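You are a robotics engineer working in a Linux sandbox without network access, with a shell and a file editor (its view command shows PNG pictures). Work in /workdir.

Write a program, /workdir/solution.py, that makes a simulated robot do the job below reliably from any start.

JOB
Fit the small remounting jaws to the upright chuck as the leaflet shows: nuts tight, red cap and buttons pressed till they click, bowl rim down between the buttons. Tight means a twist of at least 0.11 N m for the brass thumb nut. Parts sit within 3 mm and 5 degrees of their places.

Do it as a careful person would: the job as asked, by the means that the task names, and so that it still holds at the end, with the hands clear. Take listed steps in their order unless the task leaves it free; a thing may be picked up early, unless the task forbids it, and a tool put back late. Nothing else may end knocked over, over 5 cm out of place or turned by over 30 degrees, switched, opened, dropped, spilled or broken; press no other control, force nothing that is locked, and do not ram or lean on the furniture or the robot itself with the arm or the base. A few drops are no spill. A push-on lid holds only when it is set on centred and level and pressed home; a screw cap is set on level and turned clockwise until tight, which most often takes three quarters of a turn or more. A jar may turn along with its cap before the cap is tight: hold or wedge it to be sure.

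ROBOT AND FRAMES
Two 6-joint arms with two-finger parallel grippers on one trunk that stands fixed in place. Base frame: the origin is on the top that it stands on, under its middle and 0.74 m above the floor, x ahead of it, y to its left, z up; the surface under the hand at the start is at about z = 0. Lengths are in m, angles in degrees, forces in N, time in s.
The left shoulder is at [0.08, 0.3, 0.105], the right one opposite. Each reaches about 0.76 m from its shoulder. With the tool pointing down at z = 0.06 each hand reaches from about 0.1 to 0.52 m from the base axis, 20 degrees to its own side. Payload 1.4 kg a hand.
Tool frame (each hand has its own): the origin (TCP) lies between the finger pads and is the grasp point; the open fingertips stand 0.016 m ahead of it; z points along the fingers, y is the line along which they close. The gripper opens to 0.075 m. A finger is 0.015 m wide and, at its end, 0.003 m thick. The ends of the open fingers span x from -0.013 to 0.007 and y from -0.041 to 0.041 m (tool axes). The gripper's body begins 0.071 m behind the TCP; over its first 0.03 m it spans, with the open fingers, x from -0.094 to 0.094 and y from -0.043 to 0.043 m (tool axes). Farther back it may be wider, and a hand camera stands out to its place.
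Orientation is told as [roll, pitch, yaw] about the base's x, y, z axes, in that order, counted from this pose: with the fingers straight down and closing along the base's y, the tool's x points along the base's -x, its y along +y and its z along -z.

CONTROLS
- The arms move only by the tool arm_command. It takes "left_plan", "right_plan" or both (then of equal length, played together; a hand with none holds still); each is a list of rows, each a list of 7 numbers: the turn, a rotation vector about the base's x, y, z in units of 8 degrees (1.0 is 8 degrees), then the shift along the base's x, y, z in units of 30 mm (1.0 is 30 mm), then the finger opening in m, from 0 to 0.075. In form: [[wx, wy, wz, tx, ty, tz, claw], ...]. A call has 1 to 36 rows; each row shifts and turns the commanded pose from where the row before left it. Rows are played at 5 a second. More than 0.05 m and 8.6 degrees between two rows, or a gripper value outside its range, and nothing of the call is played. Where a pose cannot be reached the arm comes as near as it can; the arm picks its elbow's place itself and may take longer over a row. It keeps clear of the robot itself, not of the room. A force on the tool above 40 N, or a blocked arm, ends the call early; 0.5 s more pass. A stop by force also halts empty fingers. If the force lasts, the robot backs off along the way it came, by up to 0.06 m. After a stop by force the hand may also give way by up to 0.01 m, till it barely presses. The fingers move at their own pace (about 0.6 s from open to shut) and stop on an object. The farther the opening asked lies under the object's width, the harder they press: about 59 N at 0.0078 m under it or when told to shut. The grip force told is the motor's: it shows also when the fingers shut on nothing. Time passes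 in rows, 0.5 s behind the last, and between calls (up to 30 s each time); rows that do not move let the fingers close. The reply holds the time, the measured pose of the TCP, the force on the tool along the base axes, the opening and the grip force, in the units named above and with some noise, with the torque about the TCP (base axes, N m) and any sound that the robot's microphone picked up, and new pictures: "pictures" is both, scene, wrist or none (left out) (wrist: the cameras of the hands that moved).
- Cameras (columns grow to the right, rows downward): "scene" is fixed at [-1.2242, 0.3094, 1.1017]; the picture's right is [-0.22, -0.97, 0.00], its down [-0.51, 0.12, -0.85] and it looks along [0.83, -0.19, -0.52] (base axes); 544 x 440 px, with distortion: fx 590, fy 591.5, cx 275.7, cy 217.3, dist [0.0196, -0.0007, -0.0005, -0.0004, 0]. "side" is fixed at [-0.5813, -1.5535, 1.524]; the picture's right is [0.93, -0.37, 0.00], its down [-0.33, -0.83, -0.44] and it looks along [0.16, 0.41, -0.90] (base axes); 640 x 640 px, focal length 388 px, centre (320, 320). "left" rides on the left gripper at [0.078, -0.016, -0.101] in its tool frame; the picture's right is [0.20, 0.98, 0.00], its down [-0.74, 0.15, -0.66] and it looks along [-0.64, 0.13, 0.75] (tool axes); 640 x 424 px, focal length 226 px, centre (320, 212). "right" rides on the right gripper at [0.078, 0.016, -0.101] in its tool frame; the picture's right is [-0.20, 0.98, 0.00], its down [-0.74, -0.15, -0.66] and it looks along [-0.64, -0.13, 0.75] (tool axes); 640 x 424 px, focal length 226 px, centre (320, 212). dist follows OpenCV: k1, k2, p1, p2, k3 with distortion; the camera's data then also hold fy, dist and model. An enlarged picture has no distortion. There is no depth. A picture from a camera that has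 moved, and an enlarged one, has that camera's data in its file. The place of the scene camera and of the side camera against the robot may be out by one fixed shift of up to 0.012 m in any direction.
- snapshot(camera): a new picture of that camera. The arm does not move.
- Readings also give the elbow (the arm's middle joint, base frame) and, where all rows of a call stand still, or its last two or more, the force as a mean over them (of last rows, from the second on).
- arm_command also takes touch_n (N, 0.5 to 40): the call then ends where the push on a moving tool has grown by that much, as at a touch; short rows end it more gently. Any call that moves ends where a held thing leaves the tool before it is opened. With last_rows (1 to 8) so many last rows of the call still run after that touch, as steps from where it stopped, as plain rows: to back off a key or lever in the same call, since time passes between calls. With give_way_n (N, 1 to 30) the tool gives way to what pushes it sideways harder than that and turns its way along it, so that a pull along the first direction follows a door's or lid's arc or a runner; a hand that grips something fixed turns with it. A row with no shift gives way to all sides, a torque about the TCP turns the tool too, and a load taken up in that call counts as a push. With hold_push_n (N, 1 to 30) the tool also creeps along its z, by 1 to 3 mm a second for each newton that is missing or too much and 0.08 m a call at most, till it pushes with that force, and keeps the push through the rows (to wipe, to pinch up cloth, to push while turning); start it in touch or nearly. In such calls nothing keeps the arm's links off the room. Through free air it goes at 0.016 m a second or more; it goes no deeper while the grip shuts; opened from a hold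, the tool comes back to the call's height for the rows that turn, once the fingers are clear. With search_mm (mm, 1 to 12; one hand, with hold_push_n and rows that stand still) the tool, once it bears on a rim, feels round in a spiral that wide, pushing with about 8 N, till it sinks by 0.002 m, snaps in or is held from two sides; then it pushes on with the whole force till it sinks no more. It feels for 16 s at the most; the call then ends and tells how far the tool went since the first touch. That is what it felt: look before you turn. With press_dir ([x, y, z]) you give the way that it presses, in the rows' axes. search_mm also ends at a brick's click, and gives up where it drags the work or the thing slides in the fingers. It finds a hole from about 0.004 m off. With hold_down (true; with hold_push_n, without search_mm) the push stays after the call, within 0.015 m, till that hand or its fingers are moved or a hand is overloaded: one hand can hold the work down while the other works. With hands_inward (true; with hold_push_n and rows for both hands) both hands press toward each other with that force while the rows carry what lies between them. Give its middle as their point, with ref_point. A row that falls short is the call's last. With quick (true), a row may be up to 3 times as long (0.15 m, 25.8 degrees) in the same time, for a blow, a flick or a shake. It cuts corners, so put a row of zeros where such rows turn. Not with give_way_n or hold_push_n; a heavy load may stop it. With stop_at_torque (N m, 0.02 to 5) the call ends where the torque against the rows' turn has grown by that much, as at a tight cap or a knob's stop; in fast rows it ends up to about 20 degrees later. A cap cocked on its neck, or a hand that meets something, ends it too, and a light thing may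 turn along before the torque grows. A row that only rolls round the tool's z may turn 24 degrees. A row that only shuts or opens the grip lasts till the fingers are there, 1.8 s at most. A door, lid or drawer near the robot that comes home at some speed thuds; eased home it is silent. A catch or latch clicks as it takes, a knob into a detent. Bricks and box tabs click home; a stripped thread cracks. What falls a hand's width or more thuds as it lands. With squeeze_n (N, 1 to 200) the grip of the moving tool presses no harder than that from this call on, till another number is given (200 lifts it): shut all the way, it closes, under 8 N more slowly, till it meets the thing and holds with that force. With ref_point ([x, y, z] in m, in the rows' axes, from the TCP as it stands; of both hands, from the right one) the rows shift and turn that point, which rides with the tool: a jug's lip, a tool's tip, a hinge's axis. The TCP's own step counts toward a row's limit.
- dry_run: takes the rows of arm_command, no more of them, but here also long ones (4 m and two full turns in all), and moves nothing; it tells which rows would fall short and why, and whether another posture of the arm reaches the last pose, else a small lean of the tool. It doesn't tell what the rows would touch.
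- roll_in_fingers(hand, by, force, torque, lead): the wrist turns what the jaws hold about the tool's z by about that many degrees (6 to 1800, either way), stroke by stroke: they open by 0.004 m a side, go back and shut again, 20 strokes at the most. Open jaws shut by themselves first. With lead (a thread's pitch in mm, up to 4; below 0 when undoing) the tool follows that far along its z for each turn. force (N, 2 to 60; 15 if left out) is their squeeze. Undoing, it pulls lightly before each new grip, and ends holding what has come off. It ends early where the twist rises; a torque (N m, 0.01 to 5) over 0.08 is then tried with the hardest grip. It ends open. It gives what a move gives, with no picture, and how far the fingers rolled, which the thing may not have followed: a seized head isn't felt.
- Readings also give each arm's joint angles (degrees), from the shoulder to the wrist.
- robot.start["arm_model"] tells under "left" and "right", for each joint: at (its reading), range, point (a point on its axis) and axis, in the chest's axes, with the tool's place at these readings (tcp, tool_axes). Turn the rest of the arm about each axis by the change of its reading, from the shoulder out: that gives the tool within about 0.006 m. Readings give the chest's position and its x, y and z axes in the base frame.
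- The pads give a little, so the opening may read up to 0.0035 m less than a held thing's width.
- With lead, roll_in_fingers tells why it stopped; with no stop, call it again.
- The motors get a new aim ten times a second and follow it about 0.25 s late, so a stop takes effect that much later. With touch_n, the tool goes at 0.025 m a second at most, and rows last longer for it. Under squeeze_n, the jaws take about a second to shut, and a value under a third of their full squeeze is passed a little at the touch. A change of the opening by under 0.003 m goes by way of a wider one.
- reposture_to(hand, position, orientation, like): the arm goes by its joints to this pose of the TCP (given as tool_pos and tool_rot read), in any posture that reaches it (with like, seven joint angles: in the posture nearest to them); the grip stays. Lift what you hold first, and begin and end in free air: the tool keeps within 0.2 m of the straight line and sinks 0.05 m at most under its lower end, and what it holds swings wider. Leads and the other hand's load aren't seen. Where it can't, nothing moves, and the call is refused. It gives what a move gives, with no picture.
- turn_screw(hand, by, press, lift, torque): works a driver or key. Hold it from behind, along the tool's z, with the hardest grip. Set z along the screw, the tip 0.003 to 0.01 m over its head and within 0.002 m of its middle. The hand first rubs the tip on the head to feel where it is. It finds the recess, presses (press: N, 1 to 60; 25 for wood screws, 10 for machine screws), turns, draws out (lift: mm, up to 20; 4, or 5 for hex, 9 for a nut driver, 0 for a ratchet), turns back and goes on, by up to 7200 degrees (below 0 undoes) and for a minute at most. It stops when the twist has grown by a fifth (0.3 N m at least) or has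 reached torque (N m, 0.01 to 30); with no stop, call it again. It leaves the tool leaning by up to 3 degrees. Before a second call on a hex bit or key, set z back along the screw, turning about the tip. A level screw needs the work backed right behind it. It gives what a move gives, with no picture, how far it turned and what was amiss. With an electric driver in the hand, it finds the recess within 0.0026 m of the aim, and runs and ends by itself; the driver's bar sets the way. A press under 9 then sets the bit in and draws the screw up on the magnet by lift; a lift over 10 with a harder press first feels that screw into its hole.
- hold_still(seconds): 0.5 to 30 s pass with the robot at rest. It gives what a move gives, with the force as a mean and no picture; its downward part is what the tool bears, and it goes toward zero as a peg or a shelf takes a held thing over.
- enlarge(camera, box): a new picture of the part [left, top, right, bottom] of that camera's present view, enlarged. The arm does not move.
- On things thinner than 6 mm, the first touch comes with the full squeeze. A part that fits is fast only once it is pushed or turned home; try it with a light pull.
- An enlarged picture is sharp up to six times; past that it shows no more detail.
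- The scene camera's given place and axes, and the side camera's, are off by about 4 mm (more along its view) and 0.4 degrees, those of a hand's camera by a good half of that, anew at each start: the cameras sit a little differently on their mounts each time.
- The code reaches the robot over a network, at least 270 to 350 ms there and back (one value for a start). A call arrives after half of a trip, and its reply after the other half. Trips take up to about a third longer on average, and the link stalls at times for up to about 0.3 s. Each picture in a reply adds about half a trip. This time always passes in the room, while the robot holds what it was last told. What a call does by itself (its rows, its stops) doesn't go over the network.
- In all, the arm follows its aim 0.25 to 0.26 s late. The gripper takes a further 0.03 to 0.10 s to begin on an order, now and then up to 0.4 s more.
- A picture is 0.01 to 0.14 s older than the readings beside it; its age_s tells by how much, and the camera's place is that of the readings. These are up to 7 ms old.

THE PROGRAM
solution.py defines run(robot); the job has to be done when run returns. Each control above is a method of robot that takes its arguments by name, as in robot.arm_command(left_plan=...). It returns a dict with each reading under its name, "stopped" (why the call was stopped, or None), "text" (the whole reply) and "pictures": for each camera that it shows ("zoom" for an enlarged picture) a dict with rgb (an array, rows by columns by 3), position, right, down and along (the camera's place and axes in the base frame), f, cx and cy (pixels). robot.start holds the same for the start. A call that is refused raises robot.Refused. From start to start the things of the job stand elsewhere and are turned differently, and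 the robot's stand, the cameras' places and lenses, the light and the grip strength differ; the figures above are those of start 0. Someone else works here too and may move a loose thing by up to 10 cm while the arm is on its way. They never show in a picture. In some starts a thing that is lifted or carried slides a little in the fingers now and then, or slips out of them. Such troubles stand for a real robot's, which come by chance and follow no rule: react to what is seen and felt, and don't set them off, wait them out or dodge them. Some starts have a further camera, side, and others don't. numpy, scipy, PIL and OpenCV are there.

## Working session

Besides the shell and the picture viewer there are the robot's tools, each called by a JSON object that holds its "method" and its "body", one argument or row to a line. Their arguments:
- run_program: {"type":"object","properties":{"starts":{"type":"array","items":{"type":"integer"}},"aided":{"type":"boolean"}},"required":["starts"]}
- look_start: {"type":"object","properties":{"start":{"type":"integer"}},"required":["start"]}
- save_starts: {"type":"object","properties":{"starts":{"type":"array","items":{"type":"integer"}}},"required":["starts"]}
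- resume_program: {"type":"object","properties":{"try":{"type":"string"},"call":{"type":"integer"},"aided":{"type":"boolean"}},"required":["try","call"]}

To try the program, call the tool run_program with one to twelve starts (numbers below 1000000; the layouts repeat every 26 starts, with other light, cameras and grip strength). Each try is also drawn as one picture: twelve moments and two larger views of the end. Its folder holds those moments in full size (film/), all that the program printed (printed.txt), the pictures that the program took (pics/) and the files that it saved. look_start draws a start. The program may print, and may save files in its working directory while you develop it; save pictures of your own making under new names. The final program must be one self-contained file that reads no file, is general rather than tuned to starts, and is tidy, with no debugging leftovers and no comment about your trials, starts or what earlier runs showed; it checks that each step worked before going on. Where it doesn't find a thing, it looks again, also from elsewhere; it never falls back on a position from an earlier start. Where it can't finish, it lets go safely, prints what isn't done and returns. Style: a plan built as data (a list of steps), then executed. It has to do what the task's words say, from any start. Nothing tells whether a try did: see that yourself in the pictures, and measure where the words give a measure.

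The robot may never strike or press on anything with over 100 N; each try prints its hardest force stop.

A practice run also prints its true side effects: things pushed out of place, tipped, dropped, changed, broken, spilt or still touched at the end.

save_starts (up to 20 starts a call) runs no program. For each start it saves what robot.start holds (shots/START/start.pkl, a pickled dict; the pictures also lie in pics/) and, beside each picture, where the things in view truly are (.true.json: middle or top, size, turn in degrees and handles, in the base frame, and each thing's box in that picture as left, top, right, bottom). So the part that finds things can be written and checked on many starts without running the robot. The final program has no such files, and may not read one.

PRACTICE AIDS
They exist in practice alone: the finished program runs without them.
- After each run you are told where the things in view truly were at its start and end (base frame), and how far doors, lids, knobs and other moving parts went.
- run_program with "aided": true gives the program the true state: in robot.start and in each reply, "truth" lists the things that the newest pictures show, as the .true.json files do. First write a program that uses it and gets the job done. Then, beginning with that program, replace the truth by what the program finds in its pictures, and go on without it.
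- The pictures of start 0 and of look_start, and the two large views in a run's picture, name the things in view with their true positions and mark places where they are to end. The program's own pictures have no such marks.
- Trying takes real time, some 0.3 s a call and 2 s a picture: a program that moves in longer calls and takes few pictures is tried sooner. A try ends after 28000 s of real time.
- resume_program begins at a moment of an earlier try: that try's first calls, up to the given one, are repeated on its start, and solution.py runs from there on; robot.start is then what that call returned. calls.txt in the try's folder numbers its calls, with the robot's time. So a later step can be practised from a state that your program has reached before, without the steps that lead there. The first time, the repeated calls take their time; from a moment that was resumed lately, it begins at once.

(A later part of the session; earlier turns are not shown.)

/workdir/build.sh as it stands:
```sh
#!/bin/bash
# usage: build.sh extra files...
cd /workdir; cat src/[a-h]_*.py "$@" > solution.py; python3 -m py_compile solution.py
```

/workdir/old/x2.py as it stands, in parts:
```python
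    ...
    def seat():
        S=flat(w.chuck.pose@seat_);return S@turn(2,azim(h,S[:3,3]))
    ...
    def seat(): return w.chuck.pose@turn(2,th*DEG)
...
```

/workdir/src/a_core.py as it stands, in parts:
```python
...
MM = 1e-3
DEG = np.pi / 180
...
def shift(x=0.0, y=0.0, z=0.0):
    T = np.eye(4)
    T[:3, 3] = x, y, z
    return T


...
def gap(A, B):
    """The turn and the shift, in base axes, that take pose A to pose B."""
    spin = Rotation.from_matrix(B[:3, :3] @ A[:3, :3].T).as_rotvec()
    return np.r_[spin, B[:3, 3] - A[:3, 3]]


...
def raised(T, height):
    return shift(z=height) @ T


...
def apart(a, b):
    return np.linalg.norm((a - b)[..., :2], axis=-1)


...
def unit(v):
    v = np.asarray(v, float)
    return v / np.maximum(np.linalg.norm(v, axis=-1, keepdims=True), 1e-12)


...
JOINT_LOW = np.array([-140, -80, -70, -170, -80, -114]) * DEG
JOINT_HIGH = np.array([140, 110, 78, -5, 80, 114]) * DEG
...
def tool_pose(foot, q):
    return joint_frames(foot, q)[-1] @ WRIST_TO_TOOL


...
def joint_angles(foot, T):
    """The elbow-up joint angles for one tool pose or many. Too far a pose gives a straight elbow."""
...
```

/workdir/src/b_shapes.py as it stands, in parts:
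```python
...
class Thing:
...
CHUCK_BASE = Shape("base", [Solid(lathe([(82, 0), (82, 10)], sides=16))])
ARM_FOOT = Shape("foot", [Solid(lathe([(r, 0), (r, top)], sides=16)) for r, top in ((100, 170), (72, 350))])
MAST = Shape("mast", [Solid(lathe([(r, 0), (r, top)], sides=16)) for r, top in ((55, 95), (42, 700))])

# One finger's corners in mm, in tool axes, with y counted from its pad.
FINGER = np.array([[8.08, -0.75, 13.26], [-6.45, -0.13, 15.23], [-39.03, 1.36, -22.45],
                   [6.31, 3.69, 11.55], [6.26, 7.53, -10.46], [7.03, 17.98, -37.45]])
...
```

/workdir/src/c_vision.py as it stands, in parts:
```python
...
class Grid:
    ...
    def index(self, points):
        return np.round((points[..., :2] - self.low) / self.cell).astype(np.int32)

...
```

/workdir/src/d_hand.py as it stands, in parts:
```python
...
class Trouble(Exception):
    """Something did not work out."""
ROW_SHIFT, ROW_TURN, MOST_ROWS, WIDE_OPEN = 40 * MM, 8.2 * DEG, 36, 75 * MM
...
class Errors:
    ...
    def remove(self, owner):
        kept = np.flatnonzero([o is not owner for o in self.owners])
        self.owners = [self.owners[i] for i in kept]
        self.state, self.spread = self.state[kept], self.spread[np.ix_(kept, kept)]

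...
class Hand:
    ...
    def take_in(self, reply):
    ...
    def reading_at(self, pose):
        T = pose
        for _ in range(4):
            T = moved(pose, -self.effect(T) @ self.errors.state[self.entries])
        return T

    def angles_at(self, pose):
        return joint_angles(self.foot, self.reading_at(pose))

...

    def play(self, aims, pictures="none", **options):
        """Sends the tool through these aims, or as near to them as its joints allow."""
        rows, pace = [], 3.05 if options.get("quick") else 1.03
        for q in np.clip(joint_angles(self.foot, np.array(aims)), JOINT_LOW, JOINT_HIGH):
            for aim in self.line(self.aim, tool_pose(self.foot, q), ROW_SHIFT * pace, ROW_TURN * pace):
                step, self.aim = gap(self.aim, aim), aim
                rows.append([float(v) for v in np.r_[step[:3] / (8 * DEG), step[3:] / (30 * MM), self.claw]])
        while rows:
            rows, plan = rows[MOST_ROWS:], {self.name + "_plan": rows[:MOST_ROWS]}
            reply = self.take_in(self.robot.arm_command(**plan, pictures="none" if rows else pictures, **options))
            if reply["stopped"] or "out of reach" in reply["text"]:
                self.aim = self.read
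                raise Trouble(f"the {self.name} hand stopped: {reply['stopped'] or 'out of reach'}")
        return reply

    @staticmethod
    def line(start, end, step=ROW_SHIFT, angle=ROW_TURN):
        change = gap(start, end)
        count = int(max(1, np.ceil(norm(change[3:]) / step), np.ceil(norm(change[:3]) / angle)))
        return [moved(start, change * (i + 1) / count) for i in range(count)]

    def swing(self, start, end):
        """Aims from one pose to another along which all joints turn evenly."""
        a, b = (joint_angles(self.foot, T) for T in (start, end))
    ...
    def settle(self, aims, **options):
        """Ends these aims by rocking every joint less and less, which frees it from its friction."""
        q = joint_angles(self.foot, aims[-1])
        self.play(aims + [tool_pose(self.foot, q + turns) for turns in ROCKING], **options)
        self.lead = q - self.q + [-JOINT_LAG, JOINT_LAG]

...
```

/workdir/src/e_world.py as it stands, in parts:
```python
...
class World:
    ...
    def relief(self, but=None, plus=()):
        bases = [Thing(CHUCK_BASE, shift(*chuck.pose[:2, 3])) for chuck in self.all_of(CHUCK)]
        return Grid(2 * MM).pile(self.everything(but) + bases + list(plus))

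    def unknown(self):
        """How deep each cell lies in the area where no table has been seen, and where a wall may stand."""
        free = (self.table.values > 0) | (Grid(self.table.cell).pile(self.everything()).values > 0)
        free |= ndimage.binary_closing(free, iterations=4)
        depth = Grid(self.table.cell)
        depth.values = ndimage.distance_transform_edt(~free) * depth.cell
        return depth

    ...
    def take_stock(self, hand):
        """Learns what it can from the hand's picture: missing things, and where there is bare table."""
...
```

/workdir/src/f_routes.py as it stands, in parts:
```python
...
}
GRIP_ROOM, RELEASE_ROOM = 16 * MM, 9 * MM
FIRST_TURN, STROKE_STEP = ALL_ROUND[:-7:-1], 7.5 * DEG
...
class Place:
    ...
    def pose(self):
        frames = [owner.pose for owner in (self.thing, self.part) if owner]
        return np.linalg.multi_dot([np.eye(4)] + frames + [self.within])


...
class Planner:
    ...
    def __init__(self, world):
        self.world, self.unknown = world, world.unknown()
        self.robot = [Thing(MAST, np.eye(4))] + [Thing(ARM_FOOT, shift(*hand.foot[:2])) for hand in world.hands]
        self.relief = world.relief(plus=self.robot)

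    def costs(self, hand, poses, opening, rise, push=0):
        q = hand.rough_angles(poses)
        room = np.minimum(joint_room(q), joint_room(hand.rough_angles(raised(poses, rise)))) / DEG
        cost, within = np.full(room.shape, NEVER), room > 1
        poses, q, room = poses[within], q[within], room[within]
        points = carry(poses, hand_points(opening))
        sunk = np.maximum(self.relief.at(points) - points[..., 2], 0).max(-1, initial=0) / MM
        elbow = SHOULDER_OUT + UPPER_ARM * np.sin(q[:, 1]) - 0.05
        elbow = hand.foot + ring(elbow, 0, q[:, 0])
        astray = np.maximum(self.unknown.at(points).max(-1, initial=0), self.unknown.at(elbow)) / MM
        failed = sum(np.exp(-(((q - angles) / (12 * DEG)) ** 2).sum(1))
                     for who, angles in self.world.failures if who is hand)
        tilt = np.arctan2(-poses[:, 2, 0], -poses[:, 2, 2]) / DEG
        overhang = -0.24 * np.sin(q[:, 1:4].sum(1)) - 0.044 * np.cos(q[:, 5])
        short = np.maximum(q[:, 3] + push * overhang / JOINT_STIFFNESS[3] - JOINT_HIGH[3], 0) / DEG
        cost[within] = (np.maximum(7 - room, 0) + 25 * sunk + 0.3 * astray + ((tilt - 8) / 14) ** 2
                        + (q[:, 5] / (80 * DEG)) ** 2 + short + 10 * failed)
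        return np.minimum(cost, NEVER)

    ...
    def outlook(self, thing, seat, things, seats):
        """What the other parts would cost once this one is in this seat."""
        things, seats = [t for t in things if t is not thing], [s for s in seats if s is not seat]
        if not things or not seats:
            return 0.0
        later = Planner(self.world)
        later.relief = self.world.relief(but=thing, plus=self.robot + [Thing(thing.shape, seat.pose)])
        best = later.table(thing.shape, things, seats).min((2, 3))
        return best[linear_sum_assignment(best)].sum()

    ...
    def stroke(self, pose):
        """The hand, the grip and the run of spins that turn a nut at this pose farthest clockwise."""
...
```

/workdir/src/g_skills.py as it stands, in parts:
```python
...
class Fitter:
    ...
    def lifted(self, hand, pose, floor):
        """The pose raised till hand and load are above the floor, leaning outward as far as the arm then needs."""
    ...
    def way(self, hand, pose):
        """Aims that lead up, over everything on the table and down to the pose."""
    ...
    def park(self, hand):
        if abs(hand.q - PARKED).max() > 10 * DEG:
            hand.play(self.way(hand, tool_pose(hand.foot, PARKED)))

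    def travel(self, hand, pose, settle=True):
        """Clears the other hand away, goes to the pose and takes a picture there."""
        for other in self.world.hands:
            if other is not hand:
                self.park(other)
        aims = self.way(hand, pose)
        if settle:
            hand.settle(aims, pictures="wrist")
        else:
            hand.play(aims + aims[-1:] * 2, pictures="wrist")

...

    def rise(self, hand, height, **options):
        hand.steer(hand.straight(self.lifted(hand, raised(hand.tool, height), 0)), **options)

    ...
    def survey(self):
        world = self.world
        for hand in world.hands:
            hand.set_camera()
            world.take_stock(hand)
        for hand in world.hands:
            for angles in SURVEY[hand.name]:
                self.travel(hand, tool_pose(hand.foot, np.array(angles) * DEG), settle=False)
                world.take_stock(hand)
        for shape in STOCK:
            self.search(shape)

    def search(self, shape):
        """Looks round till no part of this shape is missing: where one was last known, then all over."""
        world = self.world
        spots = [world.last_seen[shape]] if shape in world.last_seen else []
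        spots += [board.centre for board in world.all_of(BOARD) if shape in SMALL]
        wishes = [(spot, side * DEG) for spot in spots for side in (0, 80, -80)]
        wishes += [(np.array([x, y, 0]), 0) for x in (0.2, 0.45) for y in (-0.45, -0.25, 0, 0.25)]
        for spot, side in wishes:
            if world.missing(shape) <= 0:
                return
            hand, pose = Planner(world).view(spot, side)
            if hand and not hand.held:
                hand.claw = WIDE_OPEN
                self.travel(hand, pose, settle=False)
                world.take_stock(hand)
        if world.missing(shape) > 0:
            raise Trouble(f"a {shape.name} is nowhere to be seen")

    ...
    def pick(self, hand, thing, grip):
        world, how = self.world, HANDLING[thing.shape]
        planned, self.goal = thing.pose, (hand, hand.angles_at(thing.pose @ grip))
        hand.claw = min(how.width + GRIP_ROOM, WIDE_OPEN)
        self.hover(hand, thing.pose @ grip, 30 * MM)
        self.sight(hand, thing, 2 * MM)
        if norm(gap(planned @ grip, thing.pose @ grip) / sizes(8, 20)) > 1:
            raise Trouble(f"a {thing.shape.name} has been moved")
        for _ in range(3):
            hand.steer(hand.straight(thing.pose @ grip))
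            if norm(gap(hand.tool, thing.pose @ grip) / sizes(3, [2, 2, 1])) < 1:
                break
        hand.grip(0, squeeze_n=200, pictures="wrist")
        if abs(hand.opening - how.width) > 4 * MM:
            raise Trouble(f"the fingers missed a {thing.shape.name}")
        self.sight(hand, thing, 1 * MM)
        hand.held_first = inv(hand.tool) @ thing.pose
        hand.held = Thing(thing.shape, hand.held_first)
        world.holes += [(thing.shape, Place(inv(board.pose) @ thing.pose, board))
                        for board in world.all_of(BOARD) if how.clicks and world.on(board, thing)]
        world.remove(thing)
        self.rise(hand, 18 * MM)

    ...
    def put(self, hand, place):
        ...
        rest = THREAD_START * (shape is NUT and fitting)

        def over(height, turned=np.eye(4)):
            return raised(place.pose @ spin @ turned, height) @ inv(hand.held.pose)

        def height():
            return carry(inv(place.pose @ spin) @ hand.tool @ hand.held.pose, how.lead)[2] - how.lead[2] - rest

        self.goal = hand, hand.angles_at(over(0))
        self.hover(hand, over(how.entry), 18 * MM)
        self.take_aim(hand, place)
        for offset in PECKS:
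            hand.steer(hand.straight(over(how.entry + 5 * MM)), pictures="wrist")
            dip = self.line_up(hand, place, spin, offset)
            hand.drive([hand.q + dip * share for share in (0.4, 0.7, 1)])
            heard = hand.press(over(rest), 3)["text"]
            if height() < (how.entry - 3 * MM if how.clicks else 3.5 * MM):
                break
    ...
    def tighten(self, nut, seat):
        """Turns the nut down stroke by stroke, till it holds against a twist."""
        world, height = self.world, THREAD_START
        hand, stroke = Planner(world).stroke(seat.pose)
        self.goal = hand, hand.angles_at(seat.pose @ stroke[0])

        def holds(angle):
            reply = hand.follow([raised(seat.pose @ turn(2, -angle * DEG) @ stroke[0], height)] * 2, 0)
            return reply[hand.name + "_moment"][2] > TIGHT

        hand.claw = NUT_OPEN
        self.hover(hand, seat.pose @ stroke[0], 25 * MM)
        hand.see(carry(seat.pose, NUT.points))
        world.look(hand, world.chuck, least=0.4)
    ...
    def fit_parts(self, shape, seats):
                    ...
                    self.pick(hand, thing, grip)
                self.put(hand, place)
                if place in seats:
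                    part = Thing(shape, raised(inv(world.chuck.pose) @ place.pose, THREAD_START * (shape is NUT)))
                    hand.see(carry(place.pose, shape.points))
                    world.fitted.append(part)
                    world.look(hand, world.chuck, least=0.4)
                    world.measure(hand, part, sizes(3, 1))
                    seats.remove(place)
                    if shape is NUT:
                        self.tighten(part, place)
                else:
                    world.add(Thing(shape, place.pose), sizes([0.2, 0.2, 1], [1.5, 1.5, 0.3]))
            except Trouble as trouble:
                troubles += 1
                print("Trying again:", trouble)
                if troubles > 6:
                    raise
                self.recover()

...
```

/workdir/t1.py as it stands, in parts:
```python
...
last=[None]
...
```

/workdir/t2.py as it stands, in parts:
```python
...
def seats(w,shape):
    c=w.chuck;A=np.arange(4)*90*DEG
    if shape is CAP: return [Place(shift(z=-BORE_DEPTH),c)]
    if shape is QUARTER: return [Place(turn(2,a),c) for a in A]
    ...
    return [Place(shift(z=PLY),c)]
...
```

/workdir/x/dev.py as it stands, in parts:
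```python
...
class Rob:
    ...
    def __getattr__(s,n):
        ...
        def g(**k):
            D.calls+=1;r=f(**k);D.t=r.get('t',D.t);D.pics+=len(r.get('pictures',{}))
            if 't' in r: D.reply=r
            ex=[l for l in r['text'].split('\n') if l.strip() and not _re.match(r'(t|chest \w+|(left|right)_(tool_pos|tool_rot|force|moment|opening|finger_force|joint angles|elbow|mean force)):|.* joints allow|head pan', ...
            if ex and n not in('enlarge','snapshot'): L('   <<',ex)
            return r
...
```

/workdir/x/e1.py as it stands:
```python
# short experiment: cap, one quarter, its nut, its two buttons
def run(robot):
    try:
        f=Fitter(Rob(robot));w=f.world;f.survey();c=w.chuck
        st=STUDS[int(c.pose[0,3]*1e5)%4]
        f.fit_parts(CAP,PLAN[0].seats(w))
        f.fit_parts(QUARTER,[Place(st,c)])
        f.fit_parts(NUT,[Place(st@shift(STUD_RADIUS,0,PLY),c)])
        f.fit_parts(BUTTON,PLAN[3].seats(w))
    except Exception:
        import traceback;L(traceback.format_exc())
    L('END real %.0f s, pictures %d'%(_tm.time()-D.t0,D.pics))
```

```bash
cd /workdir && cat > ed.py <<'EOF'
def sub(fn,a,b):
    fn=fn if '/' in fn else __import__('glob').glob('/workdir/src/%s_*.py'%fn)[0]
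    s=open(fn).read();assert s.count(a)==1,(fn,a,s.count(a));open(fn,'w').write(s.replace(a,b))
def between(fn,a,b,new):
    fn=fn if '/' in fn else __import__('glob').glob('/workdir/src/%s_*.py'%fn)[0]
    s=open(fn).read();assert s.count(a)==1,(fn,a,s.count(a));i=s.index(a);j=s.index(b,i) if b else len(s);open(fn,'w').write(s[:i]+new+s[j:])
EOF
python3 - <<'EOF'
from ed import *
between('b','ARM_FOOT = ','\n# One finger','')
sub('f','''        self.world, self.unknown = world, world.unknown()
        self.robot = [Thing(MAST, np.eye(4))] + [Thing(ARM_FOOT, shift(*hand.foot[:2])) for hand in world.hands]
        self.relief = world.relief(plus=self.robot)
''','''        self.world, self.relief, self.unknown = world, world.relief(), world.unknown()
        self.posts = [(np.zeros(3), MAST_ROOM)] + [(hand.foot, FOOT_ROOM) for hand in world.hands]
''')
sub('f',"plus=self.robot + [Thing","plus=[Thing")
sub('f',"GRIP_ROOM, RELEASE_ROOM = 16 * MM, 9 * MM","GRIP_ROOM, RELEASE_ROOM, MAST_ROOM, FOOT_ROOM = 16 * MM, 9 * MM, 70 * MM, 100 * MM")
sub('f','''        failed = sum(''','''        crowded = np.max([room - apart(points, post) for post, room in self.posts], axis=(0, 2), initial=0) / MM
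        failed = sum(''')
sub('f',"+ short + 10 * failed)","+ short + (crowded / 14) ** 2 + 15 * failed)")
between('d','    def play(self','    @staticmethod','''    def rows(self, aims):
        steps = [gap(A, B) for A, B in zip([self.aim] + aims, aims)]
        return [[float(v) for v in np.r_[step[:3] / (8 * DEG), step[3:] / (30 * MM), self.claw]] for step in steps]

    def rehearse(self, aims):
        """Makes sure that the robot would let the tool go through these aims."""
        aims = aims[::-(len(aims) // MOST_ROWS + 1)][::-1]
        if "would fall short" in self.robot.dry_run(**{self.name + "_plan": self.rows(aims)})["text"]:
            raise Trouble(f"the {self.name} hand can't get there")

    def play(self, aims, pictures="none", **options):
        """Sends the tool through these aims, or as near to them as its joints allow."""
        path, pace = [self.aim], 3.05 if options.get("quick") else 1.03
        for q in np.clip(joint_angles(self.foot, np.array(aims)), JOINT_LOW, JOINT_HIGH):
            path += self.line(path[-1], tool_pose(self.foot, q), ROW_SHIFT * pace, ROW_TURN * pace)
        rows, self.aim = self.rows(path[1:]), path[-1]
        while rows:
            rows, plan = rows[MOST_ROWS:], {self.name + "_plan": rows[:MOST_ROWS]}
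            reply = self.take_in(self.robot.arm_command(**plan, pictures="none" if rows else pictures, **options))
            if reply["stopped"] or "out of reach" in reply["text"]:
                self.aim = self.read
                raise Trouble(f"the {self.name} hand stopped: {reply['stopped'] or 'out of reach'}")
        return reply

''')
between('g','    def travel(self','    def rise(','''    def clear_for(self, hand):
        for other in self.world.hands:
            if other is not hand:
                self.park(other)

    def visit(self, hand, pose):
        """Goes to the pose and takes stock from there."""
        self.clear_for(hand)
        aims = self.way(hand, pose)
        hand.play(aims + aims[-1:] * 2, pictures="wrist")
        self.world.take_stock(hand)

    def hover(self, hand, pose, height):
        """Comes to rest over the pose, if the way down to it is open too, and takes a picture."""
        self.goal = hand, hand.angles_at(pose)
        self.clear_for(hand)
        aims = self.way(hand, self.lifted(hand, raised(pose, height), 0))
        inward = unit((hand.foot - pose[:3, 3]) * [1, 1, 0]) * 4 * MM
        hand.rehearse(aims[-1:] + [hand.reading_at(T) for T in (pose, shift(*inward) @ pose)], aims)
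        hand.settle(aims, pictures="wrist")

'''.replace("hand.rehearse(aims[-1:] + [hand.reading_at(T) for T in (pose, shift(*inward) @ pose)], aims)","hand.rehearse(aims, hand.reading_at(shift(*inward) @ pose))"))
sub('d','''    def rehearse(self, aims):
        """Makes sure that the robot would let the tool go through these aims."""
        aims = aims[::-(len(aims) // MOST_ROWS + 1)][::-1]
''','''    def rehearse(self, aims, last):
        """Makes sure that the robot would let the tool go through these aims and on to the last."""
        aims = aims[::-(len(aims) // (MOST_ROWS - 1) + 1)][::-1] + [last]
''')
sub('g','''                self.travel(hand, tool_pose(hand.foot, np.array(angles) * DEG), settle=False)
                world.take_stock(hand)
''','''                self.visit(hand, tool_pose(hand.foot, np.array(angles) * DEG))
''')
sub('g','''                self.travel(hand, pose, settle=False)
                world.take_stock(hand)
''','''                self.visit(hand, pose)
''')
sub('g',"        planned, self.goal = thing.pose, (hand, hand.angles_at(thing.pose @ grip))\n","        planned = thing.pose\n")
sub('g',"        self.goal = hand, hand.angles_at(over(0))\n        self.hover(hand, over(how.entry), 18 * MM)","        self.hover(hand, over(0), how.entry + 18 * MM)")
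sub('g',"        self.goal = hand, hand.angles_at(seat.pose @ stroke[0])\n","")
sub('g',"troubles > 6","troubles > 8")
sub('g',"                    seats.remove(place)\n","                    seats.remove(place)\n                    troubles = 0\n")
EOF
python3 t2.py 2 3 4 | sed 's/but:.*bow/ bow/'; sed -i "s/if ex and n not in('enlarge','snapshot')/if ex and n not in('enlarge','snapshot') and not (n=='dry_run' and 'would fall' not in r['text'])/" x/dev.py; ./build.sh x/dev.py x/e1.py
```

```text
2 [ 0.29 -0.16]  cap:R5(0,0)  qua:R5(3,0) R5(0,0) R5(0,0) R5(0,0)  nut:R5(0,0)[r5/232] R5(0,0)[r5/240] R5(0,0)[r5/240] R5(0,0)[r5/232]   bow:L34(3,3) 5s
3 [ 0.29 -0.11]  cap:R5(0,0)  qua:R5(0,0) R5(0,0) R12(6,0) R5(4,0)  nut:R5(0,0)[r5/232] R12(0,0)[r5/240] R20(0,1)[r5/232] L20(1,1)[r5/232]   bow:L27(1,1) 4s
4 [ 0.34 -0.16]  cap:R5(0,0)  qua:R12(3,1) R5(0,0) R-5(3,1) R12(1,0)  nut:R5(0,0)[r5/240] R5(0,0)[r5/232] R12(0,0)[r5/240] R20(0,1)[r5/232]   bow:L34(3,3) 4s
```

{"method": "run_program", "body": {
  "starts": [0,4,6,7]
}}

```text
start 0: the program ran to its end; ended at 578 s after 270 calls; force stops 0; side effects: none; picture: runs/023_start0/film.png
truly, at the start (base frame, m): small plywood quarter middle [0.195, -0.218, 0.006], turned 64.0 degrees; small plywood quarter middle [0.458, -0.229, 0.006], turned -166.0 degrees; small plywood quarter middle [0.37, -0.392, 0.006], turned -125.0 degrees; small plywood quarter middle [0.467, -0.008, 0.006], turned -83.0 degrees; rough ash bowl middle [0.49, 0.256, 0.032], turned -92.0 degrees; red dust cap middle [0.314, 0.051, 0.023], turned -84.0 degrees; brass thumb nut middle [0.254, 0.213, 0.025], turned -84.0 degrees; black jaw button middle [0.296, 0.218, 0.021], turned -84.0 degrees; black jaw button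 middle [0.338, 0.222, 0.021], turned -84.0 degrees; brass thumb nut middle [0.259, 0.171, 0.025], turned -84.0 degrees; black jaw button middle [0.3, 0.176, 0.021], turned -84.0 degrees; black jaw button middle [0.342, 0.18, 0.021], turned -84.0 degrees; brass thumb nut middle [0.263, 0.13, 0.025], turned -84.0 degrees; black jaw button middle [0.305, 0.134, 0.021], turned -84.0 degrees; black jaw button middle [0.347, 0.139, 0.021], turned -84.0 degrees; brass thumb nut middle [0.268, 0.088, 0.025], turned -84.0 degrees
truly, at the end (base frame, m): small plywood quarter middle [0.195, -0.218, 0.006], turned 64.0 degrees; small plywood quarter middle [0.406, -0.16, 0.078], turned -90.0 degrees; small plywood quarter middle [0.37, -0.392, 0.006], turned -125.0 degrees; small plywood quarter middle [0.467, -0.008, 0.006], turned -83.0 degrees; rough ash bowl middle [0.49, 0.256, 0.032], turned -92.0 degrees; red dust cap middle [0.348, -0.16, 0.069], turned -112.0 degrees; brass thumb nut middle [0.255, 0.211, 0.025], turned -84.0 degrees; black jaw button middle [0.297, 0.215, 0.021], turned -84.0 degrees; black jaw button middle [0.338, 0.22, 0.021], turned -84.0 degrees; brass thumb nut middle [0.259, 0.17, 0.025], turned -84.0 degrees; black jaw button middle [0.301, 0.174, 0.021], turned -84.0 degrees; black jaw button middle [0.343, 0.178, 0.021], turned -84.0 degrees; brass thumb nut middle [0.264, 0.128, 0.025], turned -84.0 degrees; black jaw button middle [0.423, -0.19, 0.085], turned -150.0 degrees; black jaw button middle [0.347, 0.136, 0.021], turned -84.0 degrees; brass thumb nut middle [0.394, -0.16, 0.093], turned 15.0 degrees
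Trying again: the fingers missed a nut
Trying again: a button is not where it was
Trying again: a button is not where it was
Trying again: a button is not where it was
Trying again: a button is not where it was
Trying again: a button is not where it was
Trying again: a button is not where it was
Trying again: a button is not where it was

start 4: the program ran to its end; ended at 678 s after 136 calls; force stops 0; side effects: none; picture: runs/023_start4/film.png
truly, at the start (base frame, m): small plywood quarter middle [0.195, -0.144, 0.006], turned -130.0 degrees; small plywood quarter middle [0.221, -0.362, 0.006], turned 139.0 degrees; small plywood quarter middle [0.455, -0.424, 0.006], turned 105.0 degrees; small plywood quarter middle [0.458, -0.112, 0.006], turned -127.0 degrees; rough ash bowl middle [0.474, 0.219, 0.032], turned 87.0 degrees; red dust cap middle [0.216, 0.009, 0.023], turned -112.0 degrees; brass thumb nut middle [0.24, 0.191, 0.025], turned -163.0 degrees; black jaw button middle [0.278, 0.164, 0.021], turned -112.0 degrees; black jaw button middle [0.317, 0.149, 0.021], turned -112.0 degrees; brass thumb nut middle [0.224, 0.141, 0.025], turned -112.0 degrees; black jaw button middle [0.263, 0.125, 0.021], turned -112.0 degrees; black jaw button middle [0.302, 0.11, 0.021], turned -112.0 degrees; brass thumb nut middle [0.208, 0.102, 0.025], turned -112.0 degrees; black jaw button middle [0.247, 0.087, 0.021], turned -112.0 degrees; black jaw button middle [0.286, 0.071, 0.021], turned -112.0 degrees; brass thumb nut middle [0.192, 0.063, 0.025], turned -112.0 degrees
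truly, at the end (base frame, m): small plywood quarter middle [0.195, -0.144, 0.006], turned -130.0 degrees; small plywood quarter middle [0.221, -0.362, 0.006], turned 139.0 degrees; small plywood quarter middle [0.455, -0.424, 0.006], turned 105.0 degrees; small plywood quarter middle [0.458, -0.112, 0.006], turned -127.0 degrees; rough ash bowl middle [0.474, 0.219, 0.032], turned 87.0 degrees; red dust cap middle [0.216, 0.009, 0.023], turned -112.0 degrees; brass thumb nut middle [0.24, 0.191, 0.025], turned -163.0 degrees; black jaw button middle [0.278, 0.164, 0.021], turned -112.0 degrees; black jaw button middle [0.317, 0.149, 0.021], turned -112.0 degrees; brass thumb nut middle [0.224, 0.141, 0.025], turned -112.0 degrees; black jaw button middle [0.263, 0.125, 0.021], turned -112.0 degrees; black jaw button middle [0.302, 0.11, 0.021], turned -112.0 degrees; brass thumb nut middle [0.208, 0.102, 0.025], turned -112.0 degrees; black jaw button middle [0.247, 0.087, 0.021], turned -112.0 degrees; black jaw button middle [0.286, 0.071, 0.021], turned -112.0 degrees; brass thumb nut middle [0.192, 0.063, 0.025], turned -112.0 degrees
Trying again: a cap is not where it was
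Trying again: a cap is nowhere to be seen
Trying again: a cap is nowhere to be seen
Trying again: a cap is nowhere to be seen
Trying again: a cap is nowhere to be seen
Trying again: a cap is nowhere to be seen
Trying again: a cap is nowhere to be seen
Trying again: a cap is nowhere to be seen
Trying again: a cap is nowhere to be seen

start 6: the program ran to its end; ended at 504 s after 255 calls; force stops 1, the hardest at 40 N; side effects: none; picture: runs/023_start6/film.png
truly, at the start (base frame, m): small plywood quarter middle [0.23, -0.296, 0.006], turned -36.0 degrees; small plywood quarter middle [0.392, -0.282, 0.006], turned -96.0 degrees; small plywood quarter middle [0.492, -0.273, 0.006], turned -86.0 degrees; small plywood quarter middle [0.471, 0.088, 0.006], turned -103.0 degrees; rough ash bowl middle [0.538, 0.305, 0.032], turned -83.0 degrees; red dust cap middle [0.185, 0.112, 0.023], turned -128.0 degrees; black jaw button middle [0.321, 0.22, 0.021], turned -128.0 degrees; button board middle [0.237, 0.179, 0.009], turned -128.0 degrees; padauk wedge middle [0.363, -0.515, 0.012], turned -90.0 degrees; maple wedge middle [0.293, -0.515, 0.012], turned -90.0 degrees; walnut floor disc middle [0.503, -0.55, 0.012], turned -90.0 degrees; maple wedge middle [0.363, -0.6, 0.012], turned -90.0 degrees; leaflet middle [0.643, -0.06, 0.133], turned -90.0 degrees; walnut wedge middle [0.293, -0.6, 0.012], turned -90.0 degrees
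truly, at the end (base frame, m): small plywood quarter middle [0.23, -0.296, 0.006], turned -36.0 degrees; small plywood quarter middle [0.406, -0.06, 0.078], turned -90.0 degrees; small plywood quarter middle [0.492, -0.273, 0.006], turned -86.0 degrees; small plywood quarter middle [0.471, 0.088, 0.006], turned -103.0 degrees; rough ash bowl middle [0.538, 0.305, 0.032], turned -83.0 degrees; red dust cap middle [0.348, -0.06, 0.069], turned -173.0 degrees; brass thumb nut middle [0.255, 0.269, 0.025], turned -126.0 degrees; black jaw button middle [0.289, 0.245, 0.021], turned -126.0 degrees; black jaw button middle [0.323, 0.22, 0.021], turned -126.0 degrees; black jaw button middle [0.264, 0.211, 0.021], turned -126.0 degrees; black jaw button middle [0.298, 0.186, 0.021], turned -126.0 degrees; black jaw button middle [0.24, 0.177, 0.021], turned -119.0 degrees; black jaw button middle [0.273, 0.152, 0.021], turned -118.0 degrees; brass thumb nut middle [0.394, -0.06, 0.094], turned 151.0 degrees; black jaw button middle [0.422, -0.091, 0.086], turned -166.0 degrees; black jaw button middle [0.502, 0.039, 0.009], turned -23.0 degrees
Trying again: the right hand stopped: stopped in row 2 (right hand): the held thing left the tool; the commanded pose is now the measured one
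Trying again: a button is not where it was
Trying again: the fingers missed a button
Trying again: the right hand stopped: stopped in row 3 (right hand): the force on the tool passed its limit at 40 N (the readings are from after the stop); the commanded pose is now the measured one
Trying again: a button is not where it was
Trying again: a button is not where it was
Trying again: a button is not where it was
Trying again: a button is not where it was
Trying again: a button is not where it was
Trying again: a button is not where it was

start 7: the program ran to its end; ended at 563 s after 257 calls; force stops 0; side effects: rj board is still touched; rj button1 is still touched; picture: runs/023_start7/film.png
truly, at the start (base frame, m): small plywood quarter middle [0.321, -0.284, 0.006], turned 151.0 degrees; small plywood quarter middle [0.189, -0.043, 0.006], turned -132.0 degrees; small plywood quarter middle [0.48, -0.294, 0.006], turned -89.0 degrees; small plywood quarter middle [0.454, 0.05, 0.006], turned -37.0 degrees; rough ash bowl middle [0.611, 0.301, 0.032], turned -104.0 degrees; red dust cap middle [0.278, 0.146, 0.023], turned -96.0 degrees; black jaw button middle [0.295, 0.313, 0.021], turned -96.0 degrees; black jaw button middle [0.337, 0.309, 0.021], turned -96.0 degrees; black jaw button middle [0.333, 0.267, 0.021], turned -96.0 degrees; black jaw button middle [0.329, 0.225, 0.021], turned -96.0 degrees; black jaw button middle [0.324, 0.184, 0.021], turned -96.0 degrees; button board middle [0.287, 0.23, 0.009], turned -96.0 degrees; padauk wedge middle [0.363, -0.515, 0.012], turned -90.0 degrees; maple wedge middle [0.293, -0.515, 0.012], turned -90.0 degrees; walnut floor disc middle [0.503, -0.55, 0.012], turned -90.0 degrees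; maple wedge middle [0.363, -0.6, 0.012], turned -90.0 degrees
truly, at the end (base frame, m): small plywood quarter middle [0.321, -0.284, 0.006], turned 151.0 degrees; small plywood quarter middle [0.29, -0.06, 0.078], turned 90.0 degrees; small plywood quarter middle [0.48, -0.294, 0.006], turned -89.0 degrees; small plywood quarter middle [0.454, 0.05, 0.006], turned -37.0 degrees; rough ash bowl middle [0.611, 0.301, 0.032], turned -104.0 degrees; red dust cap middle [0.348, -0.06, 0.069], turned -125.0 degrees; brass thumb nut middle [0.247, 0.322, 0.025], turned -73.0 degrees; black jaw button middle [0.297, 0.317, 0.021], turned -94.0 degrees; black jaw button middle [0.338, 0.313, 0.021], turned -95.0 degrees; brass thumb nut middle [0.25, 0.279, 0.025], turned -96.0 degrees; black jaw button middle [0.292, 0.275, 0.021], turned -97.0 degrees; black jaw button middle [0.334, 0.271, 0.021], turned -99.0 degrees; black jaw button middle [0.287, 0.234, 0.021], turned -98.0 degrees; black jaw button middle [0.33, 0.229, 0.021], turned -94.0 degrees; black jaw button middle [0.324, 0.188, 0.021], turned -82.0 degrees; button board middle [0.287, 0.233, 0.009], turned -96.0 degrees
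Trying again: the right hand stopped: stopped in row 11 (right hand): the held thing left the tool; the commanded pose is now the measured one
Trying again: a button is not where it was
Trying again: a button is not where it was
Trying again: a button is not where it was
Trying again: a button is not where it was
Trying again: a button is not where it was
Trying again: a button is not where it was
Trying again: a button is not where it was
Trying again: a button is not where it was
Trying again: a button is not where it was
Trying again: a button is not where it was
Trying again: a button is not where it was
```

```bash
cd /workdir && sed -n '/STEP cap/,$p' runs/023_start0/log.txt | grep -v "hold True\|look . chuck True" | cut -c1-170 | head -170
```

```text
  60.5 #12 STEP cap
  60.5 #12 PICK right cap [316.  61.  23.] tilt 5 q [ 55.  45. -29. -20.  -2.   5.] real 47
  67.7 #15   look r board True q1.00 n110 [ 0.44  0.06 -0.24 -1.33  2.18  3.54]
  67.7 #15   look r cap True q0.82 n60 [-0.03  0.13 -0.   -0.58  0.26 -0.25]
  74.1 #20   look r board True q0.96 n100 [ 0.03 -0.    0.18 -1.06  1.33 -0.21]
  74.1 #20   look r cap True q0.90 n35 [-0.03 -0.    0.    0.39 -0.27  0.09]
  76.3 #21   held [ 0.14  0.14  0.12 -0.27 -0.25 -1.4 ] op 0.0124
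  76.3 #21 PUT right [ 355. -148.   64.]
  82.5 #24   aim tip [-1.14  1.87 24.55] lean 0.6
  84.5 #26   aim tip [-1.21  0.29 12.29] lean 0.1
  86.4 #28   aim tip [ 0.85  0.67 12.12] lean 0.5
  88.4 #30   aim tip [-0.35 -0.54 12.21] lean 0.3
  90.3 #32   aim tip [ 0.72  0.24 12.27] lean 0.4
  94.1 #34    << ['heard: snap']
  94.1 #34   press 3 F [2.19, 1.22, 4.39] off [-0.28  0.24 -0.01 -0.08 -0.37]
  98.3 #37   put -> True
  98.3 #38   measure cap True q0.72 n52 [-0.88  2.2   0.71  0.1   0.16  0.08]
  98.3 #38 STEP quarter
  98.3 #38 PICK right quarter [ 467. -213.    6.] tilt 5 q [ 10.  33.  -3. -33.  -4. -17.] real 80
 105.1 #41   look r quarter True q0.97 n167 [ 0.01 -0.01  0.1   1.18 -0.33 -0.15]
 109.8 #44   look r quarter True q0.93 n130 [-0.06 -0.01 -0.74  0.9  -1.53 -0.15]
 111.8 #45   held [ 0.1  -0.25  0.66 -2.26 -1.18  0.42] op 0.0585
 111.8 #45 PUT right [ 355. -148.   72.]
 118.6 #48   aim tip [-0.23  0.85 32.45] lean 0.6
 120.6 #50   aim tip [ 0.67  0.11 26.  ] lean 0.1
 122.6 #52   aim tip [ 0.24 -0.38 25.8 ] lean 0.1
 124.5 #54   aim tip [ 0.41 -0.28 25.81] lean 0.1
 126.5 #56   aim tip [ 0.23 -0.18 25.66] lean 0.1
 130.5 #58   press 3 F [3.26, 1.09, 3.45] off [ 0.31  0.19 -0.19  0.76 -0.44]
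 134.6 #61   put -> False
 134.6 #62   measure quarter True q0.84 n142 [-0.73  4.07  0.    0.06  0.74 -1.05]
 134.6 #62 STEP nut
 134.6 #62 PICK right nut [267.  97.  26.] tilt 5 q [ 62.  46. -32. -19.  -2.  -3.] real 107
 141.7 #65   look r board True q0.95 n112 [ 0.11  0.07 -0.13  0.15  1.29  0.72]
 141.7 #65   look r nut True q0.83 n78 [-0.05  0.05 -0.    0.01  0.41  0.53]
 148.1 #70   look r board True q1.00 n103 [-0.   -0.05  0.17 -1.41  0.85 -0.02]
 148.1 #70   look r nut True q0.86 n57 [ 0.01  0.01 -0.01 -0.27 -0.01  0.37]
 150.4 #71   held [ 0.05 -0.16 -0.03 -0.93 -0.03 -0.82] op 0.0206
 150.4 #71 PUT right [ 401. -147.   85.]
 156.8 #74   aim tip [-1.12  1.1  22.92] lean 0.5
 158.9 #76   aim tip [-0.33  0.92 12.56] lean 0.2
 161.0 #78   aim tip [ 0.06  0.99 13.22] lean 5.9
 162.9 #80   aim tip [ 0.07  0.21 13.48] lean 5.7
 166.9 #82   press 3 F [-1.39, -1.39, -0.57] off [ 1.86 -0.29 -0.94  0.62  6.7 ]
 170.3 #83   follow 6 3 off [ 0.94 -0.85 -0.23  0.47] M 0.05 op 0.0206
 172.0 #84   press -4 F [1.87, 1.52, -2.46] off [-0.17  0.24 -1.63  0.05  7.7 ]
 176.2 #87   put -> False
 176.2 #88   measure nut False q0.46 n43 [ 0.61 -0.47 -0.01 -0.18  0.53  0.2 ]
 176.2 #88 TIGHTEN right 232.5 tilt 5
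 192.2 #94   follow 10 1 off [ 0.91  0.18  0.4  -1.98] M 0.05 op 0.0206
 201.7 #98   follow 10 1 off [ 0.75  0.2   2.39 -2.66] M 0.03 op 0.0207
 211.3 #102   follow 10 1 off [ 0.92  0.66  1.78 -2.79] M 0.0 op 0.0205
 220.7 #106   follow 10 1 off [ 0.64  0.23  1.97 -3.18] M 0.05 op 0.0209
 230.3 #110   follow 10 1 off [ 0.94  0.08  0.17 -2.99] M 0.04 op 0.0208
 239.9 #114   follow 10 1 off [ 0.75  0.18 -0.13 -3.07] M 0.06 op 0.0208
 247.0 #117 TROUBLE the fingers missed a nut
 248.5 #118 STEP button
 248.5 #118 PICK right button [309. 103.  21.] tilt 12 q [ 58.  45. -29. -27.  -2.   1.] real 179
 255.8 #121   look r board True q0.95 n100 [ 0.14  0.04  0.08 -0.4   1.67  0.18]
 255.8 #121   look r button True q1.00 n44 [-0.03  0.01  0.   -0.16  0.51  0.14]
 262.3 #126   look r board True q0.95 n99 [ 0.03 -0.09  0.17 -1.    0.55  0.5 ]
 262.3 #126   look r button False q1.00 n17 [-0.02  0.02 -0.01  1.02 -0.34  0.15]
 262.3 #126   look r quarter True q0.97 n153 [ 0.   -0.17 -0.58 -2.91 -0.59  0.27]
 262.3 #126   look r bowl False q1.00 n7 [ 0.03 -0.01 -0.01  0.51  0.16  1.14]
 262.3 #126   look r board True q0.91 n99 [ 0.01  0.    0.02 -0.01 -0.01  0.06]
 262.3 #126 TROUBLE a button is not where it was
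 275.7 #129   look l quarter True q1.00 n182 [ 0.04 -0.06 -0.23 -1.47 -1.    0.09]
 275.7 #129   look l bowl True q0.79 n116 [-0.01  0.01 -0.3   1.9  -0.37 -0.3 ]
 275.7 #129   look l board True q1.00 n84 [ 0.01  0.11  0.32 -0.19 -1.08  0.28]
 275.7 #129   look l chuck False q0.57 n90 [-0.01 -0.11  0.06  0.85  0.19 -0.2 ]
 275.7 #129   found button [310. 102.  22.] q1.00 n44 [-0.01 -0.05  0.01  0.03  0.25 -0.19]
 275.7 #129 PICK right button [351. 109.  21.] tilt 12 q [ 54.  55. -48. -18.  -7. -25.] real 196
 289.2 #133   look r board True q0.90 n65 [-0.02 -0.03 -0.19  0.19  0.05  0.01]
 289.2 #133   look r button True q0.98 n43 [ 0.05  0.02 -0.    0.22  0.01 -0.2 ]
 295.6 #138   look r board True q0.95 n56 [-0.14 -0.02  0.01 -0.18  0.35  0.01]
 295.6 #138   look r button False q1.00 n17 [-0.03 -0.04  0.01 -0.    0.33  0.21]
 295.6 #138   look r quarter True q1.00 n182 [-0.08 -0.17 -0.04 -0.51 -0.27  0.7 ]
 295.6 #138   look r bowl True q0.97 n36 [ 0.1  -0.02  0.02 -0.15  0.09  0.76]
 295.6 #138   look r board True q0.92 n55 [-0.04  0.05  0.01  0.01  0.01 -0.02]
 295.6 #138 TROUBLE a button is not where it was
 308.7 #141   look l quarter True q0.99 n166 [ 0.04 -0.11 -0.12 -0.8  -0.78  0.53]
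 308.7 #141   look l bowl True q0.85 n136 [-0.03  0.18 -0.06  0.19 -0.16 -0.28]
 308.7 #141   look l chuck False q0.59 n273 [ 0.29 -0.41 -0.1   1.53 -0.51 -0.99]
 308.7 #141   found button [351. 109.  22.] q1.00 n44 [-0.   -0.09  0.02  2.15  1.   -0.29]
 308.7 #141 PICK right button [351. 109.  22.] tilt 12 q [ 55.  55. -47. -18.   2.  19.] real 218
 322.0 #145   look r board True q0.96 n95 [ 0.07 -0.02 -0.12  0.18  0.12 -0.05]
 322.0 #145   look r button True q1.00 n44 [ 0.03  0.06 -0.   -0.06 -0.01 -0.35]
 327.3 #149   look r board True q0.97 n88 [ 0.02 -0.04 -0.12  0.81  0.3   0.65]
 327.3 #149   look r button False q1.00 n18 [-0.   -0.03  0.    0.33  0.38  0.16]
 327.3 #149   look r quarter True q0.99 n92 [-0.01 -0.08 -0.    0.11 -0.24  0.4 ]
 327.3 #149   look r bowl True q0.92 n23 [ 0.09 -0.06  0.09 -0.41  0.15  0.59]
 327.3 #149   look r board True q0.97 n88 [-0.04  0.02 -0.    0.01  0.02 -0.01]
 327.3 #149 TROUBLE a button is not where it was
 340.6 #152   look l quarter True q1.00 n168 [ 0.04 -0.05 -0.2  -1.07 -1.05  0.44]
 340.6 #152   look l bowl True q0.84 n135 [-0.07  0.15 -0.08  0.52 -0.24 -0.65]
 340.6 #152   look l chuck False q0.58 n271 [ 0.25 -0.36 -0.08  1.66 -0.67 -0.72]
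 340.6 #152   found button [351. 109.  22.] q1.00 n44 [-0.01 -0.09  0.01  2.15  1.02 -0.28]
 340.6 #152 PICK right button [310. 102.  21.] tilt 12 q [ 58.  46. -31. -23.   6.  45.] real 236
 354.1 #156   look r board True q1.00 n111 [ 0.07 -0.06 -0.08  0.08  0.21  0.03]
 354.1 #156   look r button True q1.00 n44 [ 0.03  0.02  0.   -0.06  0.28 -0.17]
 360.5 #161   look r board True q1.00 n110 [ 0.07 -0.07 -0.02  0.87 -0.34  0.2 ]
 360.5 #161   look r button False q1.00 n18 [-0.   -0.    0.   -0.75  0.23  0.06]
 360.5 #161   look r bowl True q0.74 n99 [-0.15  0.07  0.08  0.37  0.73 -0.05]
 360.5 #161   look r board True q1.00 n110 [ 0.04 -0.    0.   -0.02 -0.02 -0.01]
 360.5 #161 TROUBLE a button is not where it was
 374.0 #164   look l quarter True q1.00 n182 [ 0.06 -0.03 -0.11 -1.31 -0.43 -0.02]
 374.0 #164   look l bowl True q0.79 n116 [-0.15  0.06 -0.11  0.95 -0.31 -0.95]
 374.0 #164   look l board True q1.00 n82 [-0.02  0.05  0.15  0.3   0.07  0.16]
 374.0 #164   look l chuck False q0.60 n103 [-0.07 -0.08  0.06  0.82  0.12 -0.08]
 374.0 #164   found button [309. 102.  22.] q1.00 n44 [-0.02 -0.04  0.    1.93 -0.01 -0.16]
 374.0 #164 PICK right button [309. 102.  22.] tilt 12 q [ 58.  45. -31. -23. -10. -43.] real 256
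 387.2 #168   look r board True q0.94 n119 [-0.04 -0.03 -0.15  1.04 -0.08  0.01]
 387.2 #168   look r button True q0.91 n40 [ 0.09 -0.02 -0.    0.42  0.1  -0.37]
 393.8 #173   look r board True q0.96 n105 [-0.11 -0.06 -0.06  0.6  -0.32 -0.2 ]
 393.8 #173   look r button False q1.00 n18 [ 0.01  0.   -0.    0.36 -0.42 -0.07]
 393.8 #173   look r quarter True q0.97 n109 [-0.04 -0.13  0.03 -0.1   0.02  0.15]
 393.8 #173   look r bowl True q0.76 n44 [-0.01 -0.   -0.01 -0.09  0.11  0.36]
 393.8 #173   look r board True q0.93 n105 [-0.04  0.03 -0.    0.01 -0.01 -0.03]
 393.8 #173 TROUBLE a button is not where it was
 406.9 #176   look l quarter True q1.00 n182 [ 0.08 -0.15 -0.01 -0.35  0.01  0.37]
 406.9 #176   look l bowl True q0.80 n116 [-0.05 -0.   -0.15  1.16 -0.36 -0.67]
 406.9 #176   look l board True q1.00 n84 [ 0.03  0.11  0.    0.22 -0.29  0.5 ]
 406.9 #176   look l chuck False q0.58 n92 [-0.04 -0.03  0.04  0.65 -0.07 -0.08]
 406.9 #176   found button [309. 102.  22.] q1.00 n44 [-0.01 -0.04  0.    1.9  -0.43 -0.14]
 406.9 #176 PICK right button [309. 102.  22.] tilt 12 q [ 57.  47. -33. -16. -13. -73.] real 275
 420.4 #180   look r board True q0.97 n83 [ 0.05  0.13 -0.17  0.35 -0.46  0.19]
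 420.4 #180   look r button True q0.93 n41 [ 0.04 -0.04  0.01  0.32 -0.02 -0.27]
 424.3 #183   look r board True q0.95 n70 [-0.14  0.01 -0.31  1.17 -1.09 -0.72]
 424.3 #183   look r button False q1.00 n18 [ 0.01 -0.    0.    0.35  0.07 -0.03]
 424.3 #183   look r quarter True q1.00 n33 [-0.02 -0.08  0.12  0.22  0.55  0.08]
 424.3 #183   look r bowl True q0.70 n75 [-0.02  0.06 -0.05  0.31  0.3   0.2 ]
 424.3 #183   look r board True q0.95 n70 [-0.03  0.03 -0.02  0.01 -0.07 -0.06]
 424.3 #183   look r chuck False q0.40 n116 [-0.23 -0.23 -0.    0.97  1.99  0.77]
 424.3 #183 TROUBLE a button is not where it was
 438.0 #186   look l quarter True q1.00 n182 [ 0.03 -0.04 -0.03 -0.71  0.11  0.22]
 438.0 #186   look l bowl True q0.79 n116 [-0.09  0.01 -0.14  1.19 -0.43 -0.92]
 438.0 #186   look l board True q1.00 n84 [ 0.03  0.12  0.02  0.27 -0.39  0.52]
 438.0 #186   look l chuck False q0.58 n93 [-0.05 -0.09  0.02  0.19  0.2  -0.14]
 438.0 #186   found button [309. 102.  22.] q1.00 n44 [-0.02 -0.04  0.    1.84 -0.42 -0.17]
 438.0 #186 PICK right button [309. 102.  22.] tilt 12 q [ 59.  47. -33. -16.  10.  75.] real 291
 452.9 #191   look r board True q0.96 n115 [ 0.11  0.09  0.02 -0.51  0.24  0.26]
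 452.9 #191   look r button True q1.00 n44 [ 0.07  0.06 -0.01 -0.1   0.14 -0.45]
 459.3 #196   look r board True q0.98 n110 [ 0.11 -0.02  0.07 -1.36  0.75  0.22]
 459.3 #196   look r button False q1.00 n19 [-0.01 -0.01  0.   -0.33  0.17  0.07]
 459.3 #196   look r board True q0.98 n109 [ 0.02 -0.03 -0.01 -0.01  0.    0.01]
 459.3 #196 TROUBLE a button is not where it was
 473.1 #199   look l quarter True q0.99 n181 [ 0.1  -0.03 -0.05 -0.67 -0.15 -0.08]
 473.1 #199   look l bowl True q0.81 n117 [-0.06 -0.01 -0.1   0.85 -0.28 -0.6 ]
 473.1 #199   look l board True q1.00 n82 [-0.02  0.13 -0.03 -0.42 -0.6   0.54]
 473.1 #199   look l chuck False q0.54 n90 [-0.05 -0.09 -0.    0.19  0.11  0.05]
 473.1 #199   found button [309. 102.  22.] q1.00 n44 [-0.02 -0.05  0.    1.76 -0.36 -0.19]
 473.1 #199 PICK right button [309. 102.  22.] tilt 20 q [ 59.  36. -14. -41.  -7. -14.] real 312
 486.3 #203   look r board True q0.93 n109 [ 0.04 -0.03 -0.11  0.32  0.5   0.02]
 486.3 #203   look r button True q1.00 n44 [ 0.05 -0.04 -0.01  0.46  0.4  -0.33]
 492.6 #208   look r board True q0.93 n109 [-0.14 -0.08 -0.18  1.36 -0.77 -0.65]
 492.6 #208   look r button True q1.00 n25 [ 0.02 -0.   -0.    0.49 -0.03 -0.16]
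 494.8 #209   held [-0.01  0.4  -0.1   1.83 -0.18  3.18] op 0.0156
 494.8 #209 PUT right [ 428. -115.   82.]
 501.5 #212   measure quarter True q0.90 n152 [-0.    0.03  0.04  0.09 -0.1  -0.05]
 501.5 #212   aim tip [-1.3  -0.76 21.94] lean 4.7
 503.5 #214   measure quarter True q0.91 n147 [ 0.01 -0.    0.02  0.08 -0.12 -0.02]
 503.5 #214   aim tip [-0.73 -0.16 16.18] lean 4.3
 505.4 #216   measure quarter True q0.91 n149 [-0.01  0.01  0.01  0.03 -0.04 -0.03]
 505.4 #216   aim tip [ 0.05 -0.5  16.28] lean 4.0
 507.4 #218   measure quarter True q0.92 n151 [ 0.01  0.02  0.02  0.03  0.01 -0.05]
 507.4 #218   aim tip [ 0.8   0.04 16.53] lean 3.9
 509.4 #220   measure quarter True q0.93 n152 [ 0.02 -0.02  0.02  0.06 -0.11  0.03]
 509.4 #220   aim tip [-0.69 -0.14 16.68] lean 4.3
 511.4 #222   measure quarter True q0.95 n158 [-0.03  0.01  0.1  -0.    0.06 -0.02]
 511.4 #222   aim tip [ 0.78  0.5  17.18] lean 3.9
```

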